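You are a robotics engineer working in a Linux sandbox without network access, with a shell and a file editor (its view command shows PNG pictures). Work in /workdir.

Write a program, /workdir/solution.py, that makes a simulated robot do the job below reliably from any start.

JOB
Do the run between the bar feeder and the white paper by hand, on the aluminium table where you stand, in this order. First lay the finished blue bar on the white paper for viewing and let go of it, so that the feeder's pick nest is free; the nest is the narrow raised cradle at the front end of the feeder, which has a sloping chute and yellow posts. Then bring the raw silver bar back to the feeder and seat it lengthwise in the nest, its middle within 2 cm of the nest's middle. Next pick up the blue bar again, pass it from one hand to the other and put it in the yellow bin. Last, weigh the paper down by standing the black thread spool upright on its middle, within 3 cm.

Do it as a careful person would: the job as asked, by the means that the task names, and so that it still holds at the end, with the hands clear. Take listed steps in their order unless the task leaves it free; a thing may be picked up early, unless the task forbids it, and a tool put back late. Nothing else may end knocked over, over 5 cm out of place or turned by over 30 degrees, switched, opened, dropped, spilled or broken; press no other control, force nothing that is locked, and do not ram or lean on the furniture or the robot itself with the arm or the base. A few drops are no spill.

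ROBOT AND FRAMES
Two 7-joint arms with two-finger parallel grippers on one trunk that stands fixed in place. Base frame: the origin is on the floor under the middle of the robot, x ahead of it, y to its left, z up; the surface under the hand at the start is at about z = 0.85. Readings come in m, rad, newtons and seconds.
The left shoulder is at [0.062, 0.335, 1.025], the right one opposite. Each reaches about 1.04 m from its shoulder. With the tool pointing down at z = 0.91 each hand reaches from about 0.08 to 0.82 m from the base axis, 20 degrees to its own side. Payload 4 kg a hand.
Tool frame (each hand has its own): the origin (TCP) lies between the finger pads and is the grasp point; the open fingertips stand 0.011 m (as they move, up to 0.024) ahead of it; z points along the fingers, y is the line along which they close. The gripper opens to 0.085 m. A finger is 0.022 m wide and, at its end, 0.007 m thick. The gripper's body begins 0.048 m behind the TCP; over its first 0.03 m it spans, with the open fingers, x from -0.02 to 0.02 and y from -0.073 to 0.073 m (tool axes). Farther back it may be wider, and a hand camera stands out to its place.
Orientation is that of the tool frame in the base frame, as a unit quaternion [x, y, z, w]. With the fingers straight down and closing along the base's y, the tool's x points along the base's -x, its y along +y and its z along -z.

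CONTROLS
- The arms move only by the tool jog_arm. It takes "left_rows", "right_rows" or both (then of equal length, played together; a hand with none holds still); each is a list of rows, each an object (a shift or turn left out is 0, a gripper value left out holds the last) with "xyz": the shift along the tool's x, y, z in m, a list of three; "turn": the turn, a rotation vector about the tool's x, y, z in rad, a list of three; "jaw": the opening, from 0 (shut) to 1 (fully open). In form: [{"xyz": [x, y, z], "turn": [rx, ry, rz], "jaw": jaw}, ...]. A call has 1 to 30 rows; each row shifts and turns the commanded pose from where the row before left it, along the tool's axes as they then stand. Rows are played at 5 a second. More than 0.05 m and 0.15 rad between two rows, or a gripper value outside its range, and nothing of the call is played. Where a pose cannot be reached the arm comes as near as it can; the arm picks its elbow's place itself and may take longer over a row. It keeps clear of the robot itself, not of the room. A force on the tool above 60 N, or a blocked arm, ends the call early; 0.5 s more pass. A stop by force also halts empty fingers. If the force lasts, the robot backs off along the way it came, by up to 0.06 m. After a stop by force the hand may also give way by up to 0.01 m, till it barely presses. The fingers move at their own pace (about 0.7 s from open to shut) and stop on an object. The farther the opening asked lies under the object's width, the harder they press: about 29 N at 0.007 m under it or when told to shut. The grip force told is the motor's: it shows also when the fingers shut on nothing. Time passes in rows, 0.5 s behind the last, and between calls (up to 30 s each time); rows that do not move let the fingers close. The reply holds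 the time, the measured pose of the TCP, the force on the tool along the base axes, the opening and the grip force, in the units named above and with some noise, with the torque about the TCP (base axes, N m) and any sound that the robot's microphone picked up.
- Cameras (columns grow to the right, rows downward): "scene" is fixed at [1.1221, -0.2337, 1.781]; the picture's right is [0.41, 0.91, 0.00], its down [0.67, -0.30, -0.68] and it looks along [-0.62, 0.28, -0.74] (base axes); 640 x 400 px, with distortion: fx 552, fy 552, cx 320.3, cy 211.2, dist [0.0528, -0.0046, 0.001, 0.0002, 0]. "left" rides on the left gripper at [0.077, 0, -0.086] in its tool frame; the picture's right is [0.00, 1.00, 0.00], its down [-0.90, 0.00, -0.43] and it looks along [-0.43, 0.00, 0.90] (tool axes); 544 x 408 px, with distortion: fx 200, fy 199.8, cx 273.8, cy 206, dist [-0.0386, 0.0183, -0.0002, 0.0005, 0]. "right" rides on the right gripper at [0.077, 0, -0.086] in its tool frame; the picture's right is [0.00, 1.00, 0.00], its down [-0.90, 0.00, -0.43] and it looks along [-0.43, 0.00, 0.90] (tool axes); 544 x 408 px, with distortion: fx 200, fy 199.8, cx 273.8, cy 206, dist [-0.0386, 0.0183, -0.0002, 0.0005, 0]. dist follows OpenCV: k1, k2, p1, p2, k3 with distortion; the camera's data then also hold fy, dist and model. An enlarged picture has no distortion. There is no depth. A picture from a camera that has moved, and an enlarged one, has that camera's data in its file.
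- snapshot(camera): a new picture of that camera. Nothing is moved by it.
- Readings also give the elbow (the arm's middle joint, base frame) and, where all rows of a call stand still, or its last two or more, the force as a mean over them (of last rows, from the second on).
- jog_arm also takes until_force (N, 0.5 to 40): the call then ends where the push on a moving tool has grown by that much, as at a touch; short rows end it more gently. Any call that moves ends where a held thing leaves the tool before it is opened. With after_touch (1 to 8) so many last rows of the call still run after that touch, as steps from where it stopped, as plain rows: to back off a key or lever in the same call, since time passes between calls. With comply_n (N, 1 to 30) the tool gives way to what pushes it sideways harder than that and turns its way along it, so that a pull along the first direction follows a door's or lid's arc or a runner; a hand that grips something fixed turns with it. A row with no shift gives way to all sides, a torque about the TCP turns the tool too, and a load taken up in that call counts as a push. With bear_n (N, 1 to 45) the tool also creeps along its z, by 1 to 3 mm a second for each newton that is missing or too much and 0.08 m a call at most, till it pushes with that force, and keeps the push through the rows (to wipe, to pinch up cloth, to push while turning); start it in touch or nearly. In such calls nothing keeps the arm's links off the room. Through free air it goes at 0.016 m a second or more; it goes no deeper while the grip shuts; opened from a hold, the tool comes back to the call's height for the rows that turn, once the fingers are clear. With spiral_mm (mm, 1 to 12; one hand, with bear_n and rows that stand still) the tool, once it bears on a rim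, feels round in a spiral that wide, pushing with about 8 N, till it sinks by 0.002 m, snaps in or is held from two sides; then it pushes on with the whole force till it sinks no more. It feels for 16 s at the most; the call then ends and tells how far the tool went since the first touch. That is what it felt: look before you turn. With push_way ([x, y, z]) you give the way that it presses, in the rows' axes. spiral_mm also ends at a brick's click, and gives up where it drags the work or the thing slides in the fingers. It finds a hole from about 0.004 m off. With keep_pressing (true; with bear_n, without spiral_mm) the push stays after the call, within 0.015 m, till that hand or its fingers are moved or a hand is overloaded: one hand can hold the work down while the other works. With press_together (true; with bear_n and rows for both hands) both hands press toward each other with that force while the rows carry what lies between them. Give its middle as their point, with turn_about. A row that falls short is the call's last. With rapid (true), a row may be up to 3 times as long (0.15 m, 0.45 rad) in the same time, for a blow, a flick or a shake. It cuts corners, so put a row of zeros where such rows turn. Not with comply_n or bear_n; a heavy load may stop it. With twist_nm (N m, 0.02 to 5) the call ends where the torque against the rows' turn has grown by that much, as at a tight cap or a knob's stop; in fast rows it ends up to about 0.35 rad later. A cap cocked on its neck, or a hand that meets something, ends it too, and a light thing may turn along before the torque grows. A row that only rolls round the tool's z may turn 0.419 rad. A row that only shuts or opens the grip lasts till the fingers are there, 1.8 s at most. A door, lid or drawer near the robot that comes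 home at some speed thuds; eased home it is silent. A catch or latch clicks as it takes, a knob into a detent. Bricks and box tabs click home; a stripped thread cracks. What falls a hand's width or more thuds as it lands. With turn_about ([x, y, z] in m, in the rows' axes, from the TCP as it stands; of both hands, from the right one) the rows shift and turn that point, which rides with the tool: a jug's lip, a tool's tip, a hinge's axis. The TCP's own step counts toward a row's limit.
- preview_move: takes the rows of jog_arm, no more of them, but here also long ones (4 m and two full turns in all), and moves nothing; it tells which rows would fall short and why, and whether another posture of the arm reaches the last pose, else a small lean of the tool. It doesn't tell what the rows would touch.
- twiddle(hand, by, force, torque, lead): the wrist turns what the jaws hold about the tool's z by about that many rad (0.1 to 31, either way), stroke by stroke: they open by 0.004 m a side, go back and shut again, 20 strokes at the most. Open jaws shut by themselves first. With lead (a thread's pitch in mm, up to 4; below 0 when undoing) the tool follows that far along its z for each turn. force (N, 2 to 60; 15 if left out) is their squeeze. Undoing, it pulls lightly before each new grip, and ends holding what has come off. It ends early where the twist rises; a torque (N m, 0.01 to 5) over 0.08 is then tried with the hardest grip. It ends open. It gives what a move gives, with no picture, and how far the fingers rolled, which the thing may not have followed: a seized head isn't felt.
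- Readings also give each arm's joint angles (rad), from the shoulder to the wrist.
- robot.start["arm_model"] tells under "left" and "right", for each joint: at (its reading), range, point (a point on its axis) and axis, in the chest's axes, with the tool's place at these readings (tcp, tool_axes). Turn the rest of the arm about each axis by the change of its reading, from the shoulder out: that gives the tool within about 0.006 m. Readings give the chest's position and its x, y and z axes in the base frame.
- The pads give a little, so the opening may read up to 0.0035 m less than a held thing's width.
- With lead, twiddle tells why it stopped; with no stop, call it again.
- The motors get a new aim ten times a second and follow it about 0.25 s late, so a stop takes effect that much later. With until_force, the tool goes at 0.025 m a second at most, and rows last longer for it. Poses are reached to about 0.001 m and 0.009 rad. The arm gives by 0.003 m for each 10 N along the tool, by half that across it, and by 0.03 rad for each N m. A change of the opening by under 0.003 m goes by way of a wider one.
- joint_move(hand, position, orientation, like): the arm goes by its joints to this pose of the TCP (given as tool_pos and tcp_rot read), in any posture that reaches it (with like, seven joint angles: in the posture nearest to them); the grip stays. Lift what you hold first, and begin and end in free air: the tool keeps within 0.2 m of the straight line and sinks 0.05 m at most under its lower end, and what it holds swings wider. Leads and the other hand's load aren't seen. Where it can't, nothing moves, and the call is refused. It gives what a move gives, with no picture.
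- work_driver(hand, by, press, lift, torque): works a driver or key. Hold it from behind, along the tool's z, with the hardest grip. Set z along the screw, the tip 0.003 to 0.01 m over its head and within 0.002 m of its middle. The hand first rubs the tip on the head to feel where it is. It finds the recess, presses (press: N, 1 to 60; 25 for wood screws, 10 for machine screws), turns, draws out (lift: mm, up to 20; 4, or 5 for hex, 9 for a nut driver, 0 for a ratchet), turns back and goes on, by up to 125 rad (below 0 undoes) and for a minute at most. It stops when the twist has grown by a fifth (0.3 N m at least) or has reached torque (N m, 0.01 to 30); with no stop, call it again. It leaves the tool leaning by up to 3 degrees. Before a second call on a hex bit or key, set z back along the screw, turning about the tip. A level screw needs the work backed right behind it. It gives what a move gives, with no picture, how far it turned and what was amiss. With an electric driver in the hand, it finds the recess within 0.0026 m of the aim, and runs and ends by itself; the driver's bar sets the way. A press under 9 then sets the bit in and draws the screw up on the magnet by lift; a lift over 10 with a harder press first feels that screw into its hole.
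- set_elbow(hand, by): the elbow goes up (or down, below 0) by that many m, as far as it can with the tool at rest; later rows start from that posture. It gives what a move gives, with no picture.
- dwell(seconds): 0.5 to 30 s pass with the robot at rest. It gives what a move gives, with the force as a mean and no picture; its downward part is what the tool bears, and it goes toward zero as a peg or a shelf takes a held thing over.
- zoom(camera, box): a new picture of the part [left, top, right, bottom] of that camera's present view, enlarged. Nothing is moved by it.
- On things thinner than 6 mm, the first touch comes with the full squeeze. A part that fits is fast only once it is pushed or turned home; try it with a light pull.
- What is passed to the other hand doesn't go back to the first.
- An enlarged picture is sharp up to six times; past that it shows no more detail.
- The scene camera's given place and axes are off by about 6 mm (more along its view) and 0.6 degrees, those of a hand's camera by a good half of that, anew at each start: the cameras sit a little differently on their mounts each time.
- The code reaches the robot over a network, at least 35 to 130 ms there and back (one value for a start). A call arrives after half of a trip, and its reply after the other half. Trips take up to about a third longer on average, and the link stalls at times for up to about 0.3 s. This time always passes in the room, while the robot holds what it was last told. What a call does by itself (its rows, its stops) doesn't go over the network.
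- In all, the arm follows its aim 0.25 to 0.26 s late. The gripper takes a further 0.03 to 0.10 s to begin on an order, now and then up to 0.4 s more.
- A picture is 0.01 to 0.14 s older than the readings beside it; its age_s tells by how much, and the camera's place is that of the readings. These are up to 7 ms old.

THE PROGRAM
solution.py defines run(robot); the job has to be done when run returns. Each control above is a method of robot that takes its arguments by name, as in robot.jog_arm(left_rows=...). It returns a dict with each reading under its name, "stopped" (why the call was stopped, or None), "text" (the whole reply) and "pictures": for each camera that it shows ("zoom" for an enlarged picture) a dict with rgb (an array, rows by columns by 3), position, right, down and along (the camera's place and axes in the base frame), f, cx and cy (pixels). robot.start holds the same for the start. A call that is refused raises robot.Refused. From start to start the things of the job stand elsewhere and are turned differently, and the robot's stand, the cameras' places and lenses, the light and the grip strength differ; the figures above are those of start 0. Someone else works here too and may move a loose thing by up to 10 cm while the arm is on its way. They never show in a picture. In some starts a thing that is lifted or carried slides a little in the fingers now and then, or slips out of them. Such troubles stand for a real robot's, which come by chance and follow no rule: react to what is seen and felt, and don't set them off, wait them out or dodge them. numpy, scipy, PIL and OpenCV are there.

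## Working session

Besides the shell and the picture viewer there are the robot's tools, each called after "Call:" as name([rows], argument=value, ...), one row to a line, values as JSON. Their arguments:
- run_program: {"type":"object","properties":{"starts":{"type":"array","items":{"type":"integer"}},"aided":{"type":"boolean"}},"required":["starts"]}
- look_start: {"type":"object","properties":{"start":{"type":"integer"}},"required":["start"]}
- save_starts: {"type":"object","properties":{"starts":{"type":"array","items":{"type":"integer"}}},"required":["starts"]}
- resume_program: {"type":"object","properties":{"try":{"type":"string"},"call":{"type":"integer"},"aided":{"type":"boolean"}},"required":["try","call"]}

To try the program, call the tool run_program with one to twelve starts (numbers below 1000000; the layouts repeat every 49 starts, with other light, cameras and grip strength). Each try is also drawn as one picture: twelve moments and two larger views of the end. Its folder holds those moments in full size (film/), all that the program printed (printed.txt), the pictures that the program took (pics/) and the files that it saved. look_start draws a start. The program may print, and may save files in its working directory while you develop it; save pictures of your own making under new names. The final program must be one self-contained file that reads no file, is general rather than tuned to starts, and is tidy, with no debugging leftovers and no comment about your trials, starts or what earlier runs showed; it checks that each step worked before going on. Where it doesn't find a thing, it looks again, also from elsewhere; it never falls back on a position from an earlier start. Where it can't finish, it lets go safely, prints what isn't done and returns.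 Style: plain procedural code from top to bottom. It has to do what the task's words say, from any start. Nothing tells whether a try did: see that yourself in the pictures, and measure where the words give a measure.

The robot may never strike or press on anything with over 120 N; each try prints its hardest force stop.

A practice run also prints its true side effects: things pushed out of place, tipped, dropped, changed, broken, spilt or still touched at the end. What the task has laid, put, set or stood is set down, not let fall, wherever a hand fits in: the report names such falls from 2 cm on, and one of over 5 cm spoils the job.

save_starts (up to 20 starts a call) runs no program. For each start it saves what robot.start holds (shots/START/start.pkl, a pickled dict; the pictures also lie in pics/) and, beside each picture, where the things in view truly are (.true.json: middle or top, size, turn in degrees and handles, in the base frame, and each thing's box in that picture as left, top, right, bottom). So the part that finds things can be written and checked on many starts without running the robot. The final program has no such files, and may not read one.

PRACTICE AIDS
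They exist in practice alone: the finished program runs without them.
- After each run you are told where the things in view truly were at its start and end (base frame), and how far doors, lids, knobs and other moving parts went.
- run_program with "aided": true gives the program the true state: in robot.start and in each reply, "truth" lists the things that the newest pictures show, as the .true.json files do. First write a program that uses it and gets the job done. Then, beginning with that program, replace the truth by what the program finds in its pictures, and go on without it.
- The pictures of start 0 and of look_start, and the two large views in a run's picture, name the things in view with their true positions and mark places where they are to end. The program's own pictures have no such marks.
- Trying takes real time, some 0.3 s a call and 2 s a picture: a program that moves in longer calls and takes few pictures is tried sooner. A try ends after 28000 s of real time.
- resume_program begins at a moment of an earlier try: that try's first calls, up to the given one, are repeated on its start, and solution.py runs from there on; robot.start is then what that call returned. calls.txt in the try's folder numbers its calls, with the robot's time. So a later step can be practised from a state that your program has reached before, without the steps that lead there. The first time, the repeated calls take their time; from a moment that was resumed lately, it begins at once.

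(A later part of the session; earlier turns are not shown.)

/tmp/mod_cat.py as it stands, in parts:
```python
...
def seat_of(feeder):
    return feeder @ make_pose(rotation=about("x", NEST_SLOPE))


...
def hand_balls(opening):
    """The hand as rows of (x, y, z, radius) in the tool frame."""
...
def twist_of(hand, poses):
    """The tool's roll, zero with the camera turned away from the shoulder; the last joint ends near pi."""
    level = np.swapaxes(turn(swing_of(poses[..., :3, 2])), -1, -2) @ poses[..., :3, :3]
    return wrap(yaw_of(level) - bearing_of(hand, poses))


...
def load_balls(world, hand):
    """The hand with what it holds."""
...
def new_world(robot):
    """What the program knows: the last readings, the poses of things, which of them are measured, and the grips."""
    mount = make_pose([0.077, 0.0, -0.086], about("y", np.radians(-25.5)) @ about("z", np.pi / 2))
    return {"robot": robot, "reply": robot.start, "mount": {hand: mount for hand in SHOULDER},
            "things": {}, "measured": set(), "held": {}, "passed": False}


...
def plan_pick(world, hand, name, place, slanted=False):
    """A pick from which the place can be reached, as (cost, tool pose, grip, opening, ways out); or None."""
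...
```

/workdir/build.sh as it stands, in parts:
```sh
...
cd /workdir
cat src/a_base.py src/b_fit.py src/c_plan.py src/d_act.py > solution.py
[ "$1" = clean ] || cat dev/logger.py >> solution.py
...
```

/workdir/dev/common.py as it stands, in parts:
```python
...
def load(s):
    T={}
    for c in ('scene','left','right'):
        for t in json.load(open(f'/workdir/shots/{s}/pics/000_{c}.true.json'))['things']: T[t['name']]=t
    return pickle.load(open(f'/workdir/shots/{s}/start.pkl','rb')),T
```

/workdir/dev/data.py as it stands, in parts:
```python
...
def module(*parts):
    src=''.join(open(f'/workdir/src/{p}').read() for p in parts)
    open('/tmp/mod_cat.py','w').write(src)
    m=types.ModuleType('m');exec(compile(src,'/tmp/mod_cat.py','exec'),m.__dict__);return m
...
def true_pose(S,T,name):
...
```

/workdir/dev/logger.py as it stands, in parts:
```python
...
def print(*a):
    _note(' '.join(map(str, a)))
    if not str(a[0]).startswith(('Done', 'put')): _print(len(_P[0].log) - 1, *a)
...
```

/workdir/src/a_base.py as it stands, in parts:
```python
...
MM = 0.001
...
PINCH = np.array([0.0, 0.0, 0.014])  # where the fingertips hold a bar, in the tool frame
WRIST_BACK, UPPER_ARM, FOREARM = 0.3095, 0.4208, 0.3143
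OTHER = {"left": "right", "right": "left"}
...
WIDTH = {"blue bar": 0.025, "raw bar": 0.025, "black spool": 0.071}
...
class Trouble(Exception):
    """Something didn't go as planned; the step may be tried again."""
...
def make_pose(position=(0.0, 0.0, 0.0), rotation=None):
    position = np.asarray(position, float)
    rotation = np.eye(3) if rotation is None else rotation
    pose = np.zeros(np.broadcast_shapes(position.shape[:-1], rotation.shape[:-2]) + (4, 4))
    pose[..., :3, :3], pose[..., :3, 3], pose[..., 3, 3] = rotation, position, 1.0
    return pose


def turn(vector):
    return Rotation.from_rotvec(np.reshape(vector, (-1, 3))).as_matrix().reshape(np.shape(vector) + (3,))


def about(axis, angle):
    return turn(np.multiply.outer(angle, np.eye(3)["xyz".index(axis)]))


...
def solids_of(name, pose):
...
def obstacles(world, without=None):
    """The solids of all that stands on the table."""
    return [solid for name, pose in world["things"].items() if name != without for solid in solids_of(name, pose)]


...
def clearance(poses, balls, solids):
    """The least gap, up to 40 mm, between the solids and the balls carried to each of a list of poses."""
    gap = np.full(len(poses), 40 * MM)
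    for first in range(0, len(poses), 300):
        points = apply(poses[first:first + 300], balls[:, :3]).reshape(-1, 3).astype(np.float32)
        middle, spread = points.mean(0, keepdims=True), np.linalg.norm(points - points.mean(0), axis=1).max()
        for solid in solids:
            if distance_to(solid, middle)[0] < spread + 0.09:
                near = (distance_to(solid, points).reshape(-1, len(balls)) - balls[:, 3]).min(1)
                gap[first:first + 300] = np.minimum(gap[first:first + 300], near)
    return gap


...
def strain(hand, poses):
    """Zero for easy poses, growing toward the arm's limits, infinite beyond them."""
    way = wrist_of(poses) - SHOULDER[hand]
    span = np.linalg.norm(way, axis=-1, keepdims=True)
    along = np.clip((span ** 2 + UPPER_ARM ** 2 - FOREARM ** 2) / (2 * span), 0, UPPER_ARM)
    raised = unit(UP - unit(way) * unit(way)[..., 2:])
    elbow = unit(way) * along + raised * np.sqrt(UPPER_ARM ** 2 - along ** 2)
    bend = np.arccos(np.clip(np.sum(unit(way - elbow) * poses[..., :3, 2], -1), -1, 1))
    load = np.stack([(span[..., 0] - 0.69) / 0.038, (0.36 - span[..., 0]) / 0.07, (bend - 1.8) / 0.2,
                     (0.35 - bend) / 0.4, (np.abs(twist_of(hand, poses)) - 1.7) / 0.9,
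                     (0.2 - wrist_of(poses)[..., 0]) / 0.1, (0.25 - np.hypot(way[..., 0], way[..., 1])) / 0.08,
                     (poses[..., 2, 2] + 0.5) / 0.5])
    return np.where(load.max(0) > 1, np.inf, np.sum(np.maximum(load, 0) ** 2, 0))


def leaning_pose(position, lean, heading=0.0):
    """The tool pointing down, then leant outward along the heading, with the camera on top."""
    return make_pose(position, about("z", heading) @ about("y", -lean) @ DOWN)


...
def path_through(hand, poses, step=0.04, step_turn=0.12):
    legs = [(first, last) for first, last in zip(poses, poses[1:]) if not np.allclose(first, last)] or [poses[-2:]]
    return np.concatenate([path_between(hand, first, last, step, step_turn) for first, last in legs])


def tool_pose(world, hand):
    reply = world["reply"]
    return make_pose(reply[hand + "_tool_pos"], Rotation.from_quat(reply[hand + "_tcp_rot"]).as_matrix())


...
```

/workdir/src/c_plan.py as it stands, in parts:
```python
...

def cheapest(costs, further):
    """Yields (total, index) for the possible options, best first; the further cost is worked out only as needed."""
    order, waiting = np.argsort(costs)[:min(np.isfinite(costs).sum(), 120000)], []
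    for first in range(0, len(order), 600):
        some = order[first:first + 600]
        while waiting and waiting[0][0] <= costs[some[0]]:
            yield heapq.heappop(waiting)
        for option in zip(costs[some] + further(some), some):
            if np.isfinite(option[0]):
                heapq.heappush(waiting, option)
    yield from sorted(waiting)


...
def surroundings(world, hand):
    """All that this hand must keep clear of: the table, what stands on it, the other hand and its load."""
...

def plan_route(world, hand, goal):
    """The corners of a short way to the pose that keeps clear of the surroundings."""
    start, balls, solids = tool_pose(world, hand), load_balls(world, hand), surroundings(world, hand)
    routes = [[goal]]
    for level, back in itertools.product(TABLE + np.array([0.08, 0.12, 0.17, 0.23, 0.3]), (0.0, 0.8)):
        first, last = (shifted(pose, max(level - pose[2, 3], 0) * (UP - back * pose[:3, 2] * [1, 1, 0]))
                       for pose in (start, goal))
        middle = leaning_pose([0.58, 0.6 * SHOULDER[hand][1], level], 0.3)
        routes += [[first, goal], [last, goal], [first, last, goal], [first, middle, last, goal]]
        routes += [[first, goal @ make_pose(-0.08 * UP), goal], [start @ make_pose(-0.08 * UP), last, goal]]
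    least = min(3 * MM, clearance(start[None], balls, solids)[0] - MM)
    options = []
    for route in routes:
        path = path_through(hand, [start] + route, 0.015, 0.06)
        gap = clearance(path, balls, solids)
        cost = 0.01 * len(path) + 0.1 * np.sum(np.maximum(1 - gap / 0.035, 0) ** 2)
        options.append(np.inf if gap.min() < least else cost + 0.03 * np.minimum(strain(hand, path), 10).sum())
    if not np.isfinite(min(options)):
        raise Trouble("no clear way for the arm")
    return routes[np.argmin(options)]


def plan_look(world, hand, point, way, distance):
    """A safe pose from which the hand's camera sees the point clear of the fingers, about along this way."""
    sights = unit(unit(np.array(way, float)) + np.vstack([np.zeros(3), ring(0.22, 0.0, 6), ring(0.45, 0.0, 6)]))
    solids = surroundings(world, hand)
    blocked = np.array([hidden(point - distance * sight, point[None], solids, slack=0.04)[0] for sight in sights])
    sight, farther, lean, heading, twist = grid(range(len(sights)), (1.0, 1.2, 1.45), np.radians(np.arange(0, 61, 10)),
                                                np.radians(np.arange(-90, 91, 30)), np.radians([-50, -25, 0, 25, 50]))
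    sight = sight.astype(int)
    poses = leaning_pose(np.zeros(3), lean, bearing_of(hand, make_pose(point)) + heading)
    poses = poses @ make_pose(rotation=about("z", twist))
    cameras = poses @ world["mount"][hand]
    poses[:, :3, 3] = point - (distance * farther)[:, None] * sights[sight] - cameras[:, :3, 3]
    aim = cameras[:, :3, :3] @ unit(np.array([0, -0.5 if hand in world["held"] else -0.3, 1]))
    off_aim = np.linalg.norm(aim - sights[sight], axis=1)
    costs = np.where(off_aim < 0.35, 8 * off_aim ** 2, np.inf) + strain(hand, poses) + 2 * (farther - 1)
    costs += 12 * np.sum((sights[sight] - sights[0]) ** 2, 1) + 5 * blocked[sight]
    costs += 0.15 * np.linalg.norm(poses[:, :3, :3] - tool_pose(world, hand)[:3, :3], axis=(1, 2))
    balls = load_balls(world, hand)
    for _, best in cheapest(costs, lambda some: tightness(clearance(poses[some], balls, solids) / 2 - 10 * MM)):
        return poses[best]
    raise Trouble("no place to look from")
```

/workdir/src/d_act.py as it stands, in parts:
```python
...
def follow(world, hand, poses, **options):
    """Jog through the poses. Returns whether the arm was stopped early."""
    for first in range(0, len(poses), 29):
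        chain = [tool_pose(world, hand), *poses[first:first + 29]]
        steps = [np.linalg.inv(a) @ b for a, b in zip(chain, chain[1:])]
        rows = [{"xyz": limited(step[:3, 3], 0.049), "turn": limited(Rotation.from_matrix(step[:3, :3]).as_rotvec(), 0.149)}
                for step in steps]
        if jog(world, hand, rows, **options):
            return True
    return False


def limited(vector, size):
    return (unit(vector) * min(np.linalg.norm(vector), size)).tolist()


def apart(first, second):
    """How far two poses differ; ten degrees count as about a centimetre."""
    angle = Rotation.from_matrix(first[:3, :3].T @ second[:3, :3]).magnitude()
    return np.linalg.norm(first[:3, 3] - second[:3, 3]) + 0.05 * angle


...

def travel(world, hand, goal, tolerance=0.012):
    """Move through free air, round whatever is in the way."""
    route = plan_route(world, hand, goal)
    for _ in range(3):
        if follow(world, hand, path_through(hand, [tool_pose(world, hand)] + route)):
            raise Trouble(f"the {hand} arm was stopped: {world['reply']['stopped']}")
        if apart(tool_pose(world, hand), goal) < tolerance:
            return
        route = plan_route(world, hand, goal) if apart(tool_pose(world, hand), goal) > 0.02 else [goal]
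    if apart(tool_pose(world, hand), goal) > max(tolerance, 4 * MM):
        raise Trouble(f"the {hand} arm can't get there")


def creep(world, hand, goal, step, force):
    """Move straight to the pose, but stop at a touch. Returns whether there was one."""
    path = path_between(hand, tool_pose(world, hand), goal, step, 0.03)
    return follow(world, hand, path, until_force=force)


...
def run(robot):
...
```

View /workdir/dev/v.png

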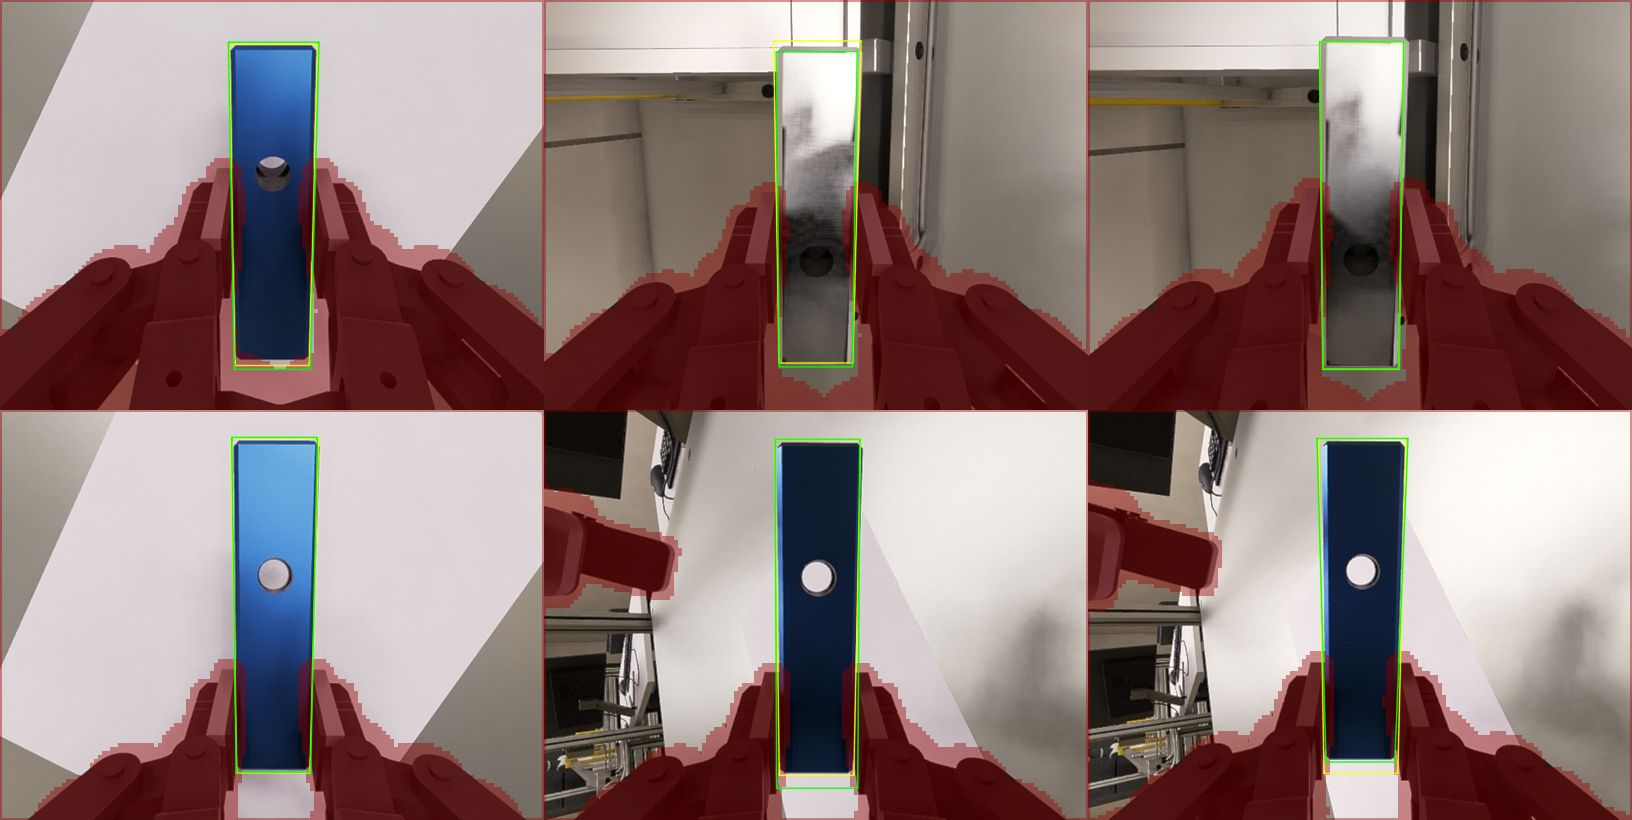

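```bash
cd /workdir; cat > dev/t_ik.py <<'EOF'
import sys,pickle,numpy as np,glob
np.set_printoptions(precision=3,suppress=True,linewidth=200)
from scipy.spatial.transform import Rotation as Ro
def rot(A,a):
    K=np.array([[0,-A[2],A[1]],[A[2],0,-A[0]],[-A[1],A[0],0]]);return np.eye(3)+np.sin(a)*K+(1-np.cos(a))*K@K
def fk(m,q,chest=np.array([0,0,1.0248])):
    R=np.eye(3);p=np.zeros(3);pts=[];axs=[]
    for P,A,at,a in zip(m['point'],m['axis'],m['at'],q):
        P=R@P+p;A=R@A;A/=np.linalg.norm(A);pts.append(P);axs.append(A)
        T=rot(A,a-at);R=T@R;p=T@(p-P)+P
    return np.array(pts)+chest,np.array(axs),R@m['tcp']+p+chest,R@np.array(m['tool_axes']).T
def jac(m,q):
    P,A,t,R=fk(m,q); return np.vstack([np.cross(A,t-P).T,A.T]),t,R,P
def swivel(P):
    s,e,w=P[1],P[3],P[5];u=(w-s)/np.linalg.norm(w-s);up=np.array([0,0,1])-u*u[2];up/=np.linalg.norm(up)
    return np.degrees(np.arctan2((e-s)@np.cross(up,u),(e-s)@up))
def moves(paths):
    out=[]
    for path in paths:
        L=pickle.load(open(path+'/log.pkl','rb'));last=L[0][2];M=last['arm_model']
        for i,(n,kw,r,t) in enumerate(L):
            if n=='jog_arm' and not r['stopped']:
                for h in('left','right'):
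                    if h+'_rows' in kw:
                        q0=np.array(last[h+'_joint angles']);q1=np.array(r[h+'_joint angles'])
                        if np.abs(q1-q0).max()>0.15: out.append((path,i,h,M[h],q0,q1,kw[h+'_rows']))
            if 'left_tool_pos' in r: last=r
    return out
def sim(m,q,rows,W=np.ones(7),k=0,rest=np.zeros(7),sub=2):
    q=q.copy();_,p,R,_=jac(m,q)
    for row in rows:
        for s in range(sub):
            pg=p+R@np.array(row.get('xyz',[0,0,0]))*(s+1)/sub;Rg=R@Ro.from_rotvec(np.array(row.get('turn',[0,0,0]))*(s+1)/sub).as_matrix()
            for it in range(2):
                J,t,Rt,_=jac(m,q);e=np.r_[pg-t,Ro.from_matrix(Rg@Rt.T).as_rotvec()]
                Jp=(J/W).T@np.linalg.inv((J/W)@J.T+1e-5*np.eye(6))
                q+=Jp@e+(np.eye(7)-Jp@J)@(k*(rest-q))
        p,R=pg,Rg
    return q
if __name__=='__main__':
    for path,i,h,m,q0,q1,rows in moves(['runs/007_start0']):
        q=sim(m,q0,rows)
        print(i,h[0],len(rows),'swivel %.0f -> %.0f  model %.0f'%(swivel(fk(m,q0)[0]),swivel(fk(m,q1)[0]),swivel(fk(m,q)[0])),np.round(q1,2),np.round(q-q1,2))
EOF
OMP_NUM_THREADS=1 python3 dev/t_ik.py
```

```text
3 r 30 swivel -2 -> -1  model -1 [ 0.37 -0.05  0.22  1.5   0.07  1.29  0.  ] [ 0.05 -0.    0.04  0.    0.01  0.   -0.01]
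7 r 8 swivel -1 -> 7  model 6 [ 0.36  0.33  0.29  1.14 -0.03  1.07 -0.11] [-0.03 -0.   -0.05  0.    0.03 -0.01 -0.01]
11 l 30 swivel -0 -> 0  model 0 [ 0.36  0.01 -0.06  1.43  0.17  1.32 -0.29] [ 0.02 -0.    0.02  0.01  0.   -0.    0.  ]
15 l 7 swivel 0 -> -0  model -0 [ 0.2   0.22  0.03  1.35  0.13  0.89 -0.22] [ 0.   -0.    0.01 -0.   -0.01  0.    0.01]
18 r 11 swivel 7 -> -5  model -5 [ 0.37 -0.17  0.23  1.47  0.05  1.66 -0.04] [ 0.03  0.    0.02 -0.01  0.    0.01 -0.01]
20 r 4 swivel -5 -> -2  model -2 [ 0.33 -0.09  0.26  1.54  0.04  1.42 -0.07] [ 0.01 -0.    0.01  0.    0.   -0.   -0.  ]
21 l 6 swivel -0 -> 2  model 2 [ 0.1   0.74 -0.01  0.7   0.01  1.35  0.  ] [ 0.    0.01  0.   -0.01  0.    0.   -0.  ]
23 l 9 swivel 2 -> -13  model -13 [ 0.66  0.82  0.32  0.83  0.46  1.38 -0.56] [ 0. -0. -0.  0.  0.  0. -0.]
25 l 8 swivel -13 -> -0  model -0 [ 0.37  0.73  0.04  0.82 -0.02  1.42 -0.44] [-0.   -0.   -0.    0.01 -0.   -0.01  0.  ]
27 l 11 swivel -0 -> -16  model -16 [ 1.09  0.51  0.55  1.68  0.46  0.57 -1.61] [ 0.   -0.   -0.    0.    0.01 -0.   -0.01]
29 l 13 swivel -16 -> -4  model -4 [ 0.65  0.78  0.13  0.81  0.25  1.45 -0.41] [-0.    0.    0.   -0.01 -0.    0.01  0.  ]
31 l 5 swivel -4 -> 0  model 0 [ 0.43  0.99  0.03  0.61  0.14  1.47 -0.12] [-0.    0.   -0.   -0.    0.    0.01  0.  ]
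34 l 6 swivel 0 -> 6  model 6 [ 0.19  0.62 -0.13  0.99 -0.02  1.39  0.15] [-0.    0.   -0.    0.   -0.   -0.01  0.  ]
36 l 13 swivel 6 -> -12  model -8 [ 1.12  0.37  0.54  1.88  0.63  0.53 -1.32] [-0.1  -0.01 -0.14 -0.01  0.1   0.04 -0.09]
38 l 9 swivel -12 -> -7  model -7 [ 0.7   0.85  0.17  0.7   0.21  1.5  -0.42] [ 0.    0.01  0.   -0.02 -0.    0.01 -0.  ]
40 l 6 swivel -7 -> 2  model 2 [ 0.32  0.77 -0.03  1.12  0.03  1.   -0.02] [-0.   -0.   -0.    0.01 -0.   -0.01  0.01]
48 l 9 swivel 3 -> 4  model 4 [ 0.55  0.68 -0.06  0.7  -0.05  1.62 -0.33] [-0. -0.  0. -0. -0.  0.  0.]
50 l 10 swivel 4 -> 12  model 12 [ 0.51  1.02 -0.19  0.64  0.06  1.25  0.45] [-0.    0.   -0.   -0.   -0.    0.01  0.  ]
60 l 7 swivel 12 -> 5  model 5 [ 0.59  0.76 -0.08  0.6   0.06  1.43 -0.01] [-0.  0.  0. -0.  0.  0. -0.]
62 l 12 swivel 5 -> 0  model 0 [ 0.75  0.02 -0.06  2.1   0.34  0.8  -0.56] [ 0.02  0.    0.01  0.    0.01 -0.   -0.01]
64 l 7 swivel 0 -> -0  model -0 [ 0.68  0.34  0.03  1.89  0.22  0.72 -0.8 ] [ 0.01 -0.    0.01  0.01 -0.   -0.   -0.  ]
68 l 15 swivel -0 -> -1  model -1 [ 0.71  0.42  0.06  1.97  0.27  0.56 -0.87] [-0.02 -0.   -0.01 -0.   -0.01  0.01  0.02]
71 l 14 swivel -0 -> -10  model -10 [ 0.52  1.1   0.23  0.48  0.49  1.57 -0.31] [-0.   -0.   -0.    0.    0.01 -0.   -0.01]
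74 l 3 swivel -10 -> -11  model -11 [ 0.56  1.02  0.25  0.68  0.53  1.42 -0.38] [ 0.   -0.01 -0.    0.01  0.   -0.01 -0.  ]
81 l 13 swivel -11 -> -11  model -11 [ 0.56  1.    0.25  0.69  0.52  1.4  -0.38] [-0.    0.   -0.   -0.01  0.    0.    0.  ]
83 l 18 swivel -11 -> 16  model 17 [ 0.43  0.94 -0.31  0.82  0.14  1.18  0.44] [-0.01 -0.   -0.01  0.01  0.01 -0.01 -0.  ]
93 l 20 swivel 16 -> 29  model 29 [-0.13  0.76 -0.76  2.03  0.55 -0.36  1.52] [ 0.01 -0.01  0.01  0.   -0.01 -0.01 -0.  ]
95 r 16 swivel -2 -> 2  model 3 [ 0.12  0.76  0.06  1.03 -0.57  1.65  0.79] [ 0.01 -0.    0.02  0.   -0.01  0.    0.01]
110 l 8 swivel 40 -> 27  model 29 [-0.12  0.74 -0.7   2.03  0.57 -0.39  1.53] [ 0.    0.02 -0.04 -0.   -0.02  0.01 -0.03]
118 r 4 swivel 2 -> 3  model 3 [ 0.18  0.81  0.1   0.88 -0.5   1.8   0.6 ] [-0.  0.  0.  0. -0. -0.  0.]
123 r 20 swivel 3 -> 3  model 3 [ 0.22  0.8   0.08  1.12 -0.51  1.58  0.65] [ 0.01 -0.    0.01  0.    0.    0.    0.  ]
126 l 17 swivel 28 -> 31  model 30 [-0.36  0.66 -0.91  2.15  0.66 -0.32  1.43] [ 0.01 -0.    0.01  0.    0.01 -0.01 -0.01]
130 l 24 swivel 35 -> 11  model 10 [-1.84  0.14 -2.01  1.52  0.16  1.42 -0.16] [-0.01 -0.01 -0.01 -0.   -0.01  0.    0.  ]
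131 r 8 swivel 3 -> 4  model 4 [ 0.94  0.4   0.17  1.78 -0.1   0.83  0.1 ] [ 0.01  0.    0.02 -0.   -0.01  0.    0.01]
139 r 13 swivel 4 -> -5  model -6 [ 0.59 -0.1   0.48  1.54  0.07  1.43 -0.1 ] [ 0.06 -0.01  0.05  0.01  0.01 -0.01 -0.01]
```

```bash
cd /workdir; cat dev/t_plan.py | head -40; cat dev/common.py; python3 -c "
import pickle
L=pickle.load(open('runs/007_start0/log.pkl','rb'));print(list(L[0][2].keys()));print(list(L[93][2].keys()))"
```

```text
from data import *
import common,time,sys,pickle
S=module('a_base.py','b_fit.py','c_plan.py')
np.set_printoptions(suppress=True,linewidth=200,precision=3)
from scipy.spatial.transform import Rotation
def setpose(w,h,P):
    w['reply']=dict(w['reply']);w['reply'][h+'_tool_pos']=P[:3,3];w['reply'][h+'_tcp_rot']=Rotation.from_matrix(P[:3,:3]).as_quat()
BLUE=pickle.load(open('/workdir/dev/blue.pkl','rb'))
def gtxt(g):
    p=np.degrees(np.arctan2(-g[0,2],-g[2,2]));c=g@np.array([0,0,.014,1]);return 'p%.0f a%.0f h%.0f'%(p,c[0]*1e3,c[2]*1e3)
def info(w,h,P,op,wo=None):
    return 'gap%.0f st%.1f'%(1e3*S.clearance(P[None],S.hand_balls(op),S.obstacles(w,wo))[0],S.strain(h,P[None])[0])
def go(w,h,P):
    r=S.plan_route(w,h,P);path=S.path_through(h,[S.tool_pose(w,h)]+r,.015,.06)
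    g=S.clearance(path,S.load_balls(w,h),S.surroundings(w,h)).min();st=S.strain(h,path)
    setpose(w,h,P)
    return ('' if g>.008 else ' ROUTEGAP%.0f'%(g*1e3))+('' if np.isfinite(st[3:]).all() else ' ROUTESTRAIN%d'%(~np.isfinite(st)).sum())
def pick(w,h,n,pl):
    r=S.plan_pick(w,h,n,pl)
    if not r or r[0]>3:
        print('  square',r and round(r[0],1));r=min([x for x in (r,S.plan_pick(w,h,n,pl,True)) if x],key=lambda x:x[0],default=None)
    if not r: raise S.Trouble('no pick')
    c,P,g,op,(sh,sh2)=r
    roll=np.degrees(np.arcsin(np.abs((P[:3,1]@w['things'][n][:3,1:3])).min())) if 'bar' in n else 0
    o='c%.1f %s op%.0f r%.0f %s'%(c,gtxt(g),op*1e3,roll,info(w,h,P,op,n));w['reply'][h+'_opening']=op
    o+=go(w,h,S.shifted(P,sh));setpose(w,h,S.shifted(P,sh2));del w['things'][n];w['held'][h]=(n,g);w['reply'][h+'_opening']=S.WIDTH[n];return o
def put(w,h,pl):
    n,g=w['held'][h];r=S.workable_placing(w,h,n,pl,g[None],np.zeros(1))
    if not r: raise S.Trouble('no put')
    c,_,G,(sh2,sh)=r;o='> '+info(w,h,G@g,S.RELEASE[n]);o+=go(w,h,S.shifted(G@g,sh))
    setpose(w,h,S.shifted(G@g,sh2));w['things'][n]=G;del w['held'][h];w['reply'][h+'_opening']=S.RELEASE[n];return o
def look(w,h,n,way,d):
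    return go(w,h,S.plan_look(w,h,w['things'][n][:3,3],way,d))
for s in eval(sys.argv[1]):
    st,T=common.load(s);w=S.new_world(types.SimpleNamespace(start=st))
    for n in ('feeder','blue bar','raw bar','bin','paper','black spool','white spool'):
        P=true_pose(S,T,n)
        if P is not None: w['things'][n]=P
    if s in BLUE: w['things']['blue bar']=BLUE[s]
    miss=[n for n in ('feeder','blue bar','raw bar','bin','paper','black spool') if n not in w['things']]
import json,pickle,numpy as np
def load(s):
    T={}
    for c in ('scene','left','right'):
        for t in json.load(open(f'/workdir/shots/{s}/pics/000_{c}.true.json'))['things']: T[t['name']]=t
    return pickle.load(open(f'/workdir/shots/{s}/start.pkl','rb')),T
['stopped', 'text', 'time', 'left_tool_pos', 'left_tcp_rot', 'left_force', 'left_torque', 'left_opening', 'left_grip_force', 'left_joint angles', 'left_elbow', 'right_tool_pos', 'right_tcp_rot', 'right_force', 'right_torque', 'right_opening', 'right_grip_force', 'right_joint angles', 'right_elbow', 'chest position', 'chest axes', 'truth', 'arm_model', 'pictures', 'state']
['stopped', 'text', 'time', 'left_tool_pos', 'left_tcp_rot', 'left_force', 'left_torque', 'left_opening', 'left_grip_force', 'left_joint angles', 'left_elbow', 'right_tool_pos', 'right_tcp_rot', 'right_force', 'right_torque', 'right_opening', 'right_grip_force', 'right_joint angles', 'right_elbow', "left joints allow a turn about the tool's z of", 'chest position', 'chest axes', 'truth', 'pictures', 'state']
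```

```bash
cd /workdir; python3 - <<'EOF'
import re
p='src/a_base.py'; s=open(p).read()
s=s.replace("< spread + 0.09:","< spread + 0.12:")
s=s.replace('''def leaning_pose(position''','''def arm_at(world, hand, angles):
    """At these joint angles: a point on each joint's axis, these axes, and the tool's pose."""
    model = world["robot"].start["arm_model"][hand]
    points, axes = np.array(model["point"])[..., None], np.array(model["axis"])
    turns = turn(axes * (angles - model["at"])[:, None])
    links = [make_pose(world["reply"]["chest position"], np.transpose(world["reply"]["chest axes"]))]
    for joint in make_pose((points - turns @ points)[..., 0], turns):
        links.append(links[-1] @ joint)
    tool, links = links[-1] @ make_pose(model["tcp"], np.transpose(model["tool_axes"])), np.array(links[:-1])
    return (links[:, :3, :3] @ points)[..., 0] + links[:, :3, 3], (links[:, :3, :3] @ axes[..., None])[..., 0], tool


def arm_along(world, hand, path):
    """The joints' angles and places as the arm follows the path, which it does with the least joint motion."""
    angles, places = [np.array(world["reply"][hand + "_joint angles"])], []
    for pose in [*path, path[-1]]:
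        points, axes, tool = arm_at(world, hand, angles[-1])
        rates = np.hstack([np.cross(axes, tool[:3, 3] - points), axes])
        error = np.r_[(pose - tool)[:3, 3], turn_between(tool[:3, :3].T, pose[:3, :3].T, inverse=True)]
        angles.append(angles[-1] + rates @ np.linalg.solve(rates.T @ rates + 1e-4 * np.eye(6), error))
        places.append(points)
    return np.array(angles), np.array(places)


def leaning_pose(position''')
s=s.replace("turn_between(tool[:3, :3].T, pose[:3, :3].T, inverse=True)","turn_vector(pose[:3, :3] @ tool[:3, :3].T)")
s=s.replace('''def about(axis''','''def turn_vector(rotation):
    return Rotation.from_matrix(rotation).as_rotvec()


def about(axis''')
s=s.replace("(0.35 - bend) / 0.4,","(0.7 - bend) / 0.65,")
open(p,'w').write(s)
p='src/c_plan.py'; s=open(p).read()
old=s[s.index("    least = min(3 * MM, clearance(start[None]"):s.index("def plan_look")]
new='''    least = min(3 * MM, clearance(start[None], balls, solids)[0] - MM)
    paths = [path_through(hand, [start] + route, 0.015, 0.06) for route in routes]
    costs = np.array([0.01 * len(path) + 0.03 * np.minimum(strain(hand, path), 10).sum() for path in paths])

    def hazard(some):
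        gap = clearance(paths[some[0]], balls, solids)
        if gap.min() < least:
            return np.inf
        return 0.1 * np.sum(np.maximum(1 - gap / 0.035, 0) ** 2) + arm_cost(world, hand, paths[some[0]])

    for _, best in cheapest(costs, hazard, batch=1):
        return routes[best]
    return None


'''
s=s.replace(old,new)
s=s.replace('''    """The corners of a short way to the pose that keeps clear of the surroundings."""''','''    """The corners of a short way to the pose on which hand and arm keep clear of the surroundings; or None."""''')
s=s.replace('''def plan_route(''','''def arm_cost(world, hand, path):
    """The cost of the arm's links coming near the room, its joints near their ends, and its upper arm twisting."""
    angles, places = arm_along(world, hand, path)
    shoulder, elbow, wrist = places[:, 1], places[:, 3], places[:, 5]
    links = make_pose(np.concatenate([elbow, (shoulder + elbow) / 2, (elbow + wrist) / 2]))
    gap = clearance(links, np.array([[0, 0, 0, ARM_RADIUS]]), obstacles(world)).reshape(3, -1).min(0)
    if gap.min() < min(0.012, gap[0] - 2 * MM):
        return np.inf
    low, high = np.transpose(world["robot"].start["arm_model"][hand]["range"])
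    cramp = np.maximum(1 - np.minimum(angles - low, high - angles) / 0.1, 0)
    return 0.1 * np.sum((1 - gap / 0.04) ** 2) + 0.03 * np.minimum(cramp ** 2, 10).sum() + angles[-1, 2] ** 4


def plan_route(''')
s=s.replace('''def cheapest(costs, further):''','''def cheapest(costs, further, batch=600):''').replace('''range(0, len(order), 600):
        some = order[first:first + 600]''','''range(0, len(order), batch):
        some = order[first:first + batch]''')
open(p,'w').write(s)
p='src/a_base.py'; s=open(p).read()
s=s.replace("WRIST_BACK, UPPER_ARM, FOREARM = 0.3095, 0.4208, 0.3143","WRIST_BACK, UPPER_ARM, FOREARM, ARM_RADIUS = 0.3095, 0.4208, 0.3143, 0.07")
open(p,'w').write(s)
p='src/d_act.py'; s=open(p).read()
old=s[s.index("def travel("):s.index("def creep(")]
new='''def raise_elbow(world, hand):
    try:
        world["reply"] = world["robot"].set_elbow(hand=hand, by=0.15)
    except world["robot"].Refused as refusal:
        raise Trouble(f"the elbow can't be raised: {refusal}")


def travel(world, hand, goal, tolerance=0.012):
    """Move through free air, round whatever is in the way."""
    for leg in range(3):
        route = [goal] if leg and apart(tool_pose(world, hand), goal) < 0.02 else plan_route(world, hand, goal)
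        if route is None:
            raise_elbow(world, hand)
            route = plan_route(world, hand, goal)
        if route is None:
            raise Trouble(f"there is no clear way for the {hand} arm")
        if follow(world, hand, path_through(hand, [tool_pose(world, hand)] + route)):
            raise Trouble(f"the {hand} arm was stopped: {world['reply']['stopped']}")
        if apart(tool_pose(world, hand), goal) < tolerance:
            return
    if apart(tool_pose(world, hand), goal) > max(tolerance, 4 * MM):
        raise Trouble(f"the {hand} arm can't get there")


'''
s=s.replace(old,new)
s=s.replace('''        rows = [{"xyz": limited(step[:3, 3], 0.049), "turn": limited(Rotation.from_matrix(step[:3, :3]).as_rotvec(), 0.149)}
                for step in steps]''','''        rows = [{"xyz": limited(step[:3, 3], 0.049), "turn": limited(turn_vector(step[:3, :3]), 0.149)}
                for step in steps]''')
s=s.replace('''    angle = Rotation.from_matrix(first[:3, :3].T @ second[:3, :3]).magnitude()
''','''    angle = np.linalg.norm(turn_vector(first[:3, :3].T @ second[:3, :3]))
''')
open(p,'w').write(s)
EOF
cat > dev/fake.py <<'EOF'
from data import *
import common,time,sys,pickle,traceback
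from t_ik import swivel
S=module('a_base.py','b_fit.py','c_plan.py','d_act.py')
np.set_printoptions(suppress=True,linewidth=200,precision=2)
from scipy.spatial.transform import Rotation
BLUE=pickle.load(open('/workdir/dev/blue.pkl','rb'))
NAMES=('feeder','blue bar','raw bar','bin','paper','black spool','white spool')
def gtxt(g):
    p=np.degrees(np.arctan2(-g[0,2],-g[2,2]));c=g@np.array([0,0,.014,1]);return 'p%.0fa%.0f'%(p,c[0]*1e3)
class Fake:
    class Refused(Exception): pass
    def __init__(s,k):
        st,T=common.load(k);s.start=st;s.r={a:b for a,b in st.items() if a!='pictures'};s.r['stopped']=None
        s.T={n:P for n in NAMES for P in [true_pose(S,T,n)] if P is not None}
        if k in BLUE: s.T['blue bar']=BLUE[k]
        s.w={'robot':s,'reply':s.r};s.held={};s.notes=[];s.gap={};s.maxq3=0;s.lim=0;s.calls=0;s.sw=0
        for h in('left','right'): s.set(h,np.array(s.r[h+'_joint angles']))
    def set(s,h,q):
        P,A,t=S.arm_at(s.w,h,q);s.r[h+'_joint angles']=q;s.r[h+'_tool_pos']=t[:3,3];s.r[h+'_tcp_rot']=Rotation.from_matrix(t[:3,:3]).as_quat();s.r[h+'_elbow']=P[3]
        if h in s.held: n,g=s.held[h];s.T[n]=t@np.linalg.inv(g)
    def tag(s): return '/'.join(f.name for f in traceback.extract_stack() if 'mod_cat' in f.filename and f.name not in('run','attempt','jog','follow','travel','bring'))
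    def jog_arm(s,left_rows=None,right_rows=None,until_force=None,**k):
        h='left' if left_rows else 'right';rows=left_rows or right_rows;s.calls+=1;s.r['stopped']=None
        assert len(rows)<=30
        P=S.tool_pose(s.w,h);path=[];tag=s.tag()
        if 'put/creep' in tag and 'withdraw' not in tag: s.r['stopped']='force'
        for row in rows:
            if 'jaw' in row:
                op=row['jaw']*.085;s.held.pop(h,None)
                if op<.01:
                    n=min(S.WIDTH,key=lambda n:np.linalg.norm(s.T[n][:3,3]-P[:3,3]));op=S.WIDTH[n];s.held[h]=(n,np.linalg.inv(s.T[n])@P)
                s.r[h+'_opening']=op
            for f in (.5,1): path.append(P@S.make_pose(np.array(row.get('xyz',[0,0,0.]))*f,S.turn(np.array(row.get('turn',[0,0,0.]))*f)))
            P=path[-1]
        if s.r['stopped']:
            path=[p for p in path if np.linalg.norm(p[:3,3]-P[:3,3])>.0079];path+=path[-1:]*2
        q,pl=S.arm_along(s.w,h,np.array(path));lo,hi=np.transpose(s.start['arm_model'][h]['range'])
        g=S.clearance(S.make_pose(pl[:,3]),np.array([[0,0,0,.07]]),S.solids_of('feeder',s.T['feeder'])).min()
        if g<.03: s.notes.append('ELBOW%.0f %s'%(g*1e3,tag))
        over=np.maximum(lo-q,q-hi).max(0)
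        if over.max()>0: s.notes.append('LIMIT j%d %.2f %s'%(np.argmax(over)+1,over.max(),tag))
        s.maxq3=max(s.maxq3,np.abs(q[:,2]).max());s.sw=max(s.sw,max(abs(swivel(p)) for p in pl));s.set(h,q[-1]);return dict(s.r)
    def set_elbow(s,hand,by):
        s.notes.append('set_elbow '+s.tag());q=np.array(s.r[hand+'_joint angles']);T=S.tool_pose(s.w,hand)
        for _ in range(300):
            P,A,t=S.arm_at(s.w,hand,q);J=np.hstack([np.cross(A,t[:3,3]-P),A]).T;n=np.linalg.svd(J)[2][-1]
            d=(S.arm_at(s.w,hand,q+.01*n)[0][3,2]-P[3,2])
            q=q+np.sign(d)*.01*n+np.linalg.pinv(J)@np.r_[(T-t)[:3,3],S.turn_vector(T[:3,:3]@t[:3,:3].T)]
        s.set(hand,q);return dict(s.r)
def near(w,n,v,g):
    T=w['robot'].T.get(n);return T if T is not None and np.linalg.norm((T-g)[:2,3])<.03 else None
S.wide_view=lambda w,c:{'pose':np.eye(4),'camera':c};S.close_view=lambda *a,**k:{}
S.mount_error=lambda *a:np.eye(4);S.measure=near;S.measure_in_hand=lambda w,n,v,g:g
S.guesses=lambda w,n,v:[w['robot'].T[n]] if n in w['robot'].T else []
R=[None]
def wrap(name,say):
    f=getattr(S,name)
    def g(*a,**k):
        r=f(*a,**k);R[0].notes.append(say(r,*a));return r
    setattr(S,name,g)
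wrap('choose_pick',lambda r,w,h,n,p:'%s>%s:%s'%(n[:4],r[0][:5],gtxt(r[1][1])))
wrap('plan_handover',lambda r,*a:'HO %s'%(r and '%s z%s'%(gtxt(r[2]),np.round(r[0][:3,2],1))))
S.print=lambda t,*a:None if t.startswith(('Done','put')) else R[0].notes.append(t.upper())
if __name__=='__main__':
  for k in eval(sys.argv[1]):
    t=time.time();r=R[0]=Fake(k)
    if len(r.T)<7 and any(n not in r.T for n in NAMES[:6]): print(k,'missing',[n for n in NAMES if n not in r.T]);continue
    S.run(r);notes=r.notes if len(sys.argv)>2 else [n for n in r.notes if '>' not in n and n[:2]!='HO']
    print(k,'%.0fs c%d q3 %.1f sw %.0f'%(time.time()-t,r.calls,r.maxq3,r.sw),' | '.join(notes)[:600],flush=True)
EOF
cd dev; OMP_NUM_THREADS=1 python3 fake.py '[0,12]' v
```

```text
0 70s c243 q3 1.1 sw 34 blue>paper:p-15a0 | raw >nest:p-15a-8 | blue>other:p-15a-32 | HO p-15a0 z[ 0.4 -0.7 -0.5] | ELBOW29 pass_blue_bar_to_bin/park | TROUBLE: THE BLUE BAR DOESN'T COME TO REST AT THE BIN. | TROUBLE: THE BLUE BAR DOESN'T COME TO REST AT THE BIN. | TROUBLE: THE BLUE BAR DOESN'T COME TO REST AT THE BIN. | TROUBLE: THE BLUE BAR DOESN'T COME TO REST AT THE BIN. | TROUBLE: THE BLUE BAR DOESN'T COME TO REST AT THE BIN. | TROUBLE: THE BLUE BAR DOESN'T COME TO REST AT THE BIN. | TROUBLE: THE BLUE BAR DOESN'T COME TO REST AT THE BIN. | NOT DONE: PASS THE BLUE BAR TO THE OTHER HAND AND PUT IT IN THE BIN. | NO
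12 38s c17 q3 0.8 sw 19 blue>paper:p-30a-32 | set_elbow lay_blue_bar_on_paper/pick/raise_elbow | TROUBLE: THERE IS NO CLEAR WAY FOR THE LEFT ARM. | blue>paper:p-30a-32 | set_elbow lay_blue_bar_on_paper/pick/raise_elbow | TROUBLE: THERE IS NO CLEAR WAY FOR THE LEFT ARM. | blue>paper:p-30a-32 | set_elbow lay_blue_bar_on_paper/pick/raise_elbow | TROUBLE: THERE IS NO CLEAR WAY FOR THE LEFT ARM. | blue>paper:p-30a-32 | set_elbow lay_blue_bar_on_paper/pick/raise_elbow | TROUBLE: THERE IS NO CLEAR WAY FOR THE LEFT ARM. | blue>paper:p-30a-32 | set_elbow lay_blue_bar_on_paper/pick/raise_elbow | TROUBLE: THERE IS NO CLEAR WAY 
```

```bash
cd /workdir/dev; sed -i "s/if 'put\/creep' in tag and 'withdraw' not in tag:/if 'put\/creep' in tag and 'withdraw' not in tag and len(rows)<30:/" fake.py
cat > /tmp/d.py <<'EOF'
import sys; sys.path.insert(0,'/workdir/dev')
from fake import *
r=R[0]=Fake(12)
pr=S.plan_route
def f(w,h,g):
    x=pr(w,h,g)
    if x is None:
        st=S.tool_pose(w,h);b=S.load_balls(w,h);so=S.surroundings(w,h)
        print('start',st[:3,3],st[:3,2],'goal',g[:3,3],g[:3,2],'twist',S.twist_of(h,g),'gap',S.clearance(np.array([st,g]),b,so)*1e3,w['things']['feeder'][:3,3])
        path=S.path_through(h,[st,g],.015,.06);q,pl=S.arm_along(w,h,path);print(q[::5]);print(pl[::5,3],pl[-1,5]);print(S.clearance(path,b,so)*1e3)
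        sys.exit()
    return x
S.plan_route=f
S.run(r)
EOF
OMP_NUM_THREADS=1 python3 /tmp/d.py
```

```text
start [0.73 0.21 1.08] [ 0.27  0.42 -0.87] goal [0.78 0.37 0.96] [ 0.91 -0.42 -0.04] twist -2.1005314963739914 gap [40.    8.87] [0.76 0.29 0.93]
[[ 0.46  0.88  0.22  0.52  0.33  1.61 -0.41]
 [ 0.44  0.76  0.18  0.79  0.34  1.37 -0.31]
 [ 0.38  0.66  0.12  1.02  0.34  1.12 -0.17]
 [ 0.3   0.58  0.06  1.2   0.35  0.89 -0.02]
 [ 0.19  0.53 -0.01  1.36  0.35  0.67  0.16]
 [ 0.06  0.51 -0.1   1.5   0.35  0.44  0.35]
 [-0.1   0.51 -0.23  1.61  0.36  0.22  0.54]
 [-0.28  0.55 -0.37  1.7   0.44  0.02  0.7 ]
 [-0.4   0.61 -0.44  1.77  0.57 -0.19  0.81]
 [-0.46  0.68 -0.43  1.82  0.69 -0.41  0.92]
 [-0.5   0.76 -0.38  1.84  0.77 -0.63  1.07]
 [-0.53  0.85 -0.34  1.82  0.84 -0.83  1.22]
 [-0.55  0.96 -0.3   1.78  0.9  -1.01  1.39]]
[[0.35 0.19 1.29]
 [0.33 0.21 1.33]
 [0.3  0.24 1.36]
 [0.28 0.27 1.38]
 [0.27 0.29 1.39]
 [0.26 0.32 1.39]
 [0.26 0.36 1.39]
 [0.27 0.39 1.38]
 [0.28 0.43 1.37]
 [0.29 0.45 1.35]
 [0.31 0.47 1.33]
 [0.33 0.49 1.3 ]
 [0.35 0.52 1.27]] [0.5  0.5  0.97]
[40.   40.   40.   40.   40.   40.   40.   40.   40.   40.   40.   40.   40.   40.   40.   40.   40.   40.   40.   40.   40.   40.   40.   40.   40.   40.   40.   40.   40.   39.12 36.95 33.97 31.36
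 29.24 27.38 25.79 23.8  20.25 16.19 12.11  8.02  5.02  4.71  1.61  1.49  3.94  0.65  0.64 -0.76 -3.26 -3.75 -3.75 -3.75 -3.75 -3.75 -3.15  0.3   3.49  6.8  10.39 14.05 11.99  8.87]
```

```bash
cd /workdir/dev; cat > /tmp/d.py <<'EOF'
import sys; sys.path.insert(0,'/workdir/dev')
from fake import *
for k in (4,6,12,22,32,13,16,19):
    r=R[0]=Fake(k); w=S.new_world(r); w['things']=dict(r.T)
    b=np.linalg.inv(S.seat_of(r.T['feeder']))@r.T['blue bar']
    o='%d nest %s bar in seat %s axis %s'%(k,r.T['feeder'][:2,3],np.round(b[:3,3]*1e3),b[:3,0])
    for pl,sl in (('paper',False),('clear spot',False),('paper',True)):
        p=S.plan_pick(w,'left','blue bar',pl,sl)
        o+='\n    %s %s '%(pl,sl)+('None' if not p else 'c%.1f %s z%s op%.0f gap%.0f st%.1f'%(p[0],gtxt(p[2]),p[1][:3,2],p[3]*1e3,1e3*S.clearance(p[1][None],S.hand_balls(p[3]),S.obstacles(w,'blue bar'))[0],S.strain('left',p[1])))
    print(o)
EOF
OMP_NUM_THREADS=1 python3 /tmp/d.py; ls ../runs/006_start12/pics | tr '\n' ' ' | cut -c1-1500
```

```text
4 nest [0.76 0.24] bar in seat [32.  5.  8.] axis [ 0.24 -0.79  0.56]
    paper False c1.4 p-38a32 z[ 0.15 -0.55 -0.82] op41 gap8 st0.4
    clear spot False c3.6 p-38a32 z[ 0.15 -0.55 -0.82] op41 gap8 st0.4
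    paper True c1.0 p-30a24 z[ 0.22 -0.42 -0.88] op52 gap9 st0.0
6 nest [0.76 0.24] bar in seat [26. 20. -3.] axis [ 0.45 -0.7   0.55]
    paper False c2.2 p-38a-40 z[ 0.98 -0.18 -0.  ] op52 gap12 st1.0
    clear spot False c4.6 p-38a-40 z[ 0.98 -0.18 -0.  ] op52 gap12 st1.0
    paper True c2.2 p-38a-24 z[ 0.35 -0.5  -0.79] op41 gap4 st0.0
12 nest [0.76 0.29] bar in seat [16. 11.  3.] axis [ 0.09 -0.82  0.57]
    paper False c1.8 p-30a-32 z[ 0.91 -0.42 -0.04] op52 gap10 st1.0
    clear spot False c3.5 p30a32 z[ 0.91 -0.42 -0.04] op52 gap10 st0.8
    paper True c1.4 p-30a24 z[ 0.12 -0.44 -0.89] op52 gap7 st0.3
22 nest [0.76 0.24] bar in seat [22. 16. -1.] axis [ 0.71 -0.56  0.44]
    paper False c0.3 p-30a-16 z[ 0.35 -0.35 -0.87] op52 gap10 st0.0
    clear spot False c2.6 p-22a-16 z[ 0.27 -0.27 -0.92] op52 gap8 st0.0
    paper True c0.8 p-22a-8 z[ 0.34 -0.2  -0.92] op52 gap9 st0.0
32 nest [0.76 0.24] bar in seat [33. 17. -2.] axis [ 0.31 -0.75  0.59]
    paper False c2.0 p-45a-32 z[ 0.89 -0.45 -0.  ] op52 gap13 st1.1
    clear spot False c4.3 p-30a40 z[ 0.15 -0.48 -0.87] op52 gap8 st0.7
    paper True c1.7 p-30a40 z[ 0.24 -0.45 -0.86] op52 gap8 st0.0
13 nest [0.76 0.24] bar in seat [  4. -79.   9.] axis [ 0.    0.98 -0.22]
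    paper False c1.1 p-45a0 z[ 0.   -0.33 -0.94] op52 gap12 st0.8
    clear spot False c3.2 p-53a16 z[ 0.   -0.45 -0.89] op52 gap12 st0.5
    paper True c0.8 p-38a0 z[ 0.09 -0.21 -0.97] op52 gap16 st0.1
16 nest [0.76 0.24] bar in seat [ 23.  41. -60.] axis [-0.35 -0.56 -0.75]
    paper False c1.4 p7a32 z[ 0.88 -0.02 -0.47] op41 gap8 st0.1
    clear spot False c2.7 p7a32 z[ 0.88 -0.02 -0.47] op41 gap8 st0.1
    paper True c1.8 p-7a-16 z[ 0.92 -0.33 -0.21] op52 gap10 st0.3
19 nest [0.76 0.29] bar in seat [71. -3. 12.] axis [ 0.99 -0.09  0.06]
    paper False c1.3 p-22a24 z[ 0.37 -0.07 -0.92] op41 gap6 st0.2
    clear spot False c3.5 p-22a24 z[ 0.37 -0.07 -0.92] op41 gap6 st0.2
    paper True c1.3 p-22a16 z[ 0.38  0.03 -0.92] op41 gap7 st0.1
000_left.json 000_left.png 000_right.json 000_right.png 000_scene.json 000_scene.png 007_left.json 007_left.png 008_right.json 008_right.png 010_left.json 010_left.png 013_right.json 013_right.png 015_zoom.json 015_zoom.png 019_zoom.json 019_zoom.png 021_zoom.json 021_zoom.png 023_zoom.json 023_zoom.png 026_zoom.json 026_zoom.png 028_zoom.json 028_zoom.png 031_zoom.json 031_zoom.png 033_zoom.json 033_zoom.png 036_zoom.json 036_zoom.png 038_zoom.json 038_zoom.png 
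```

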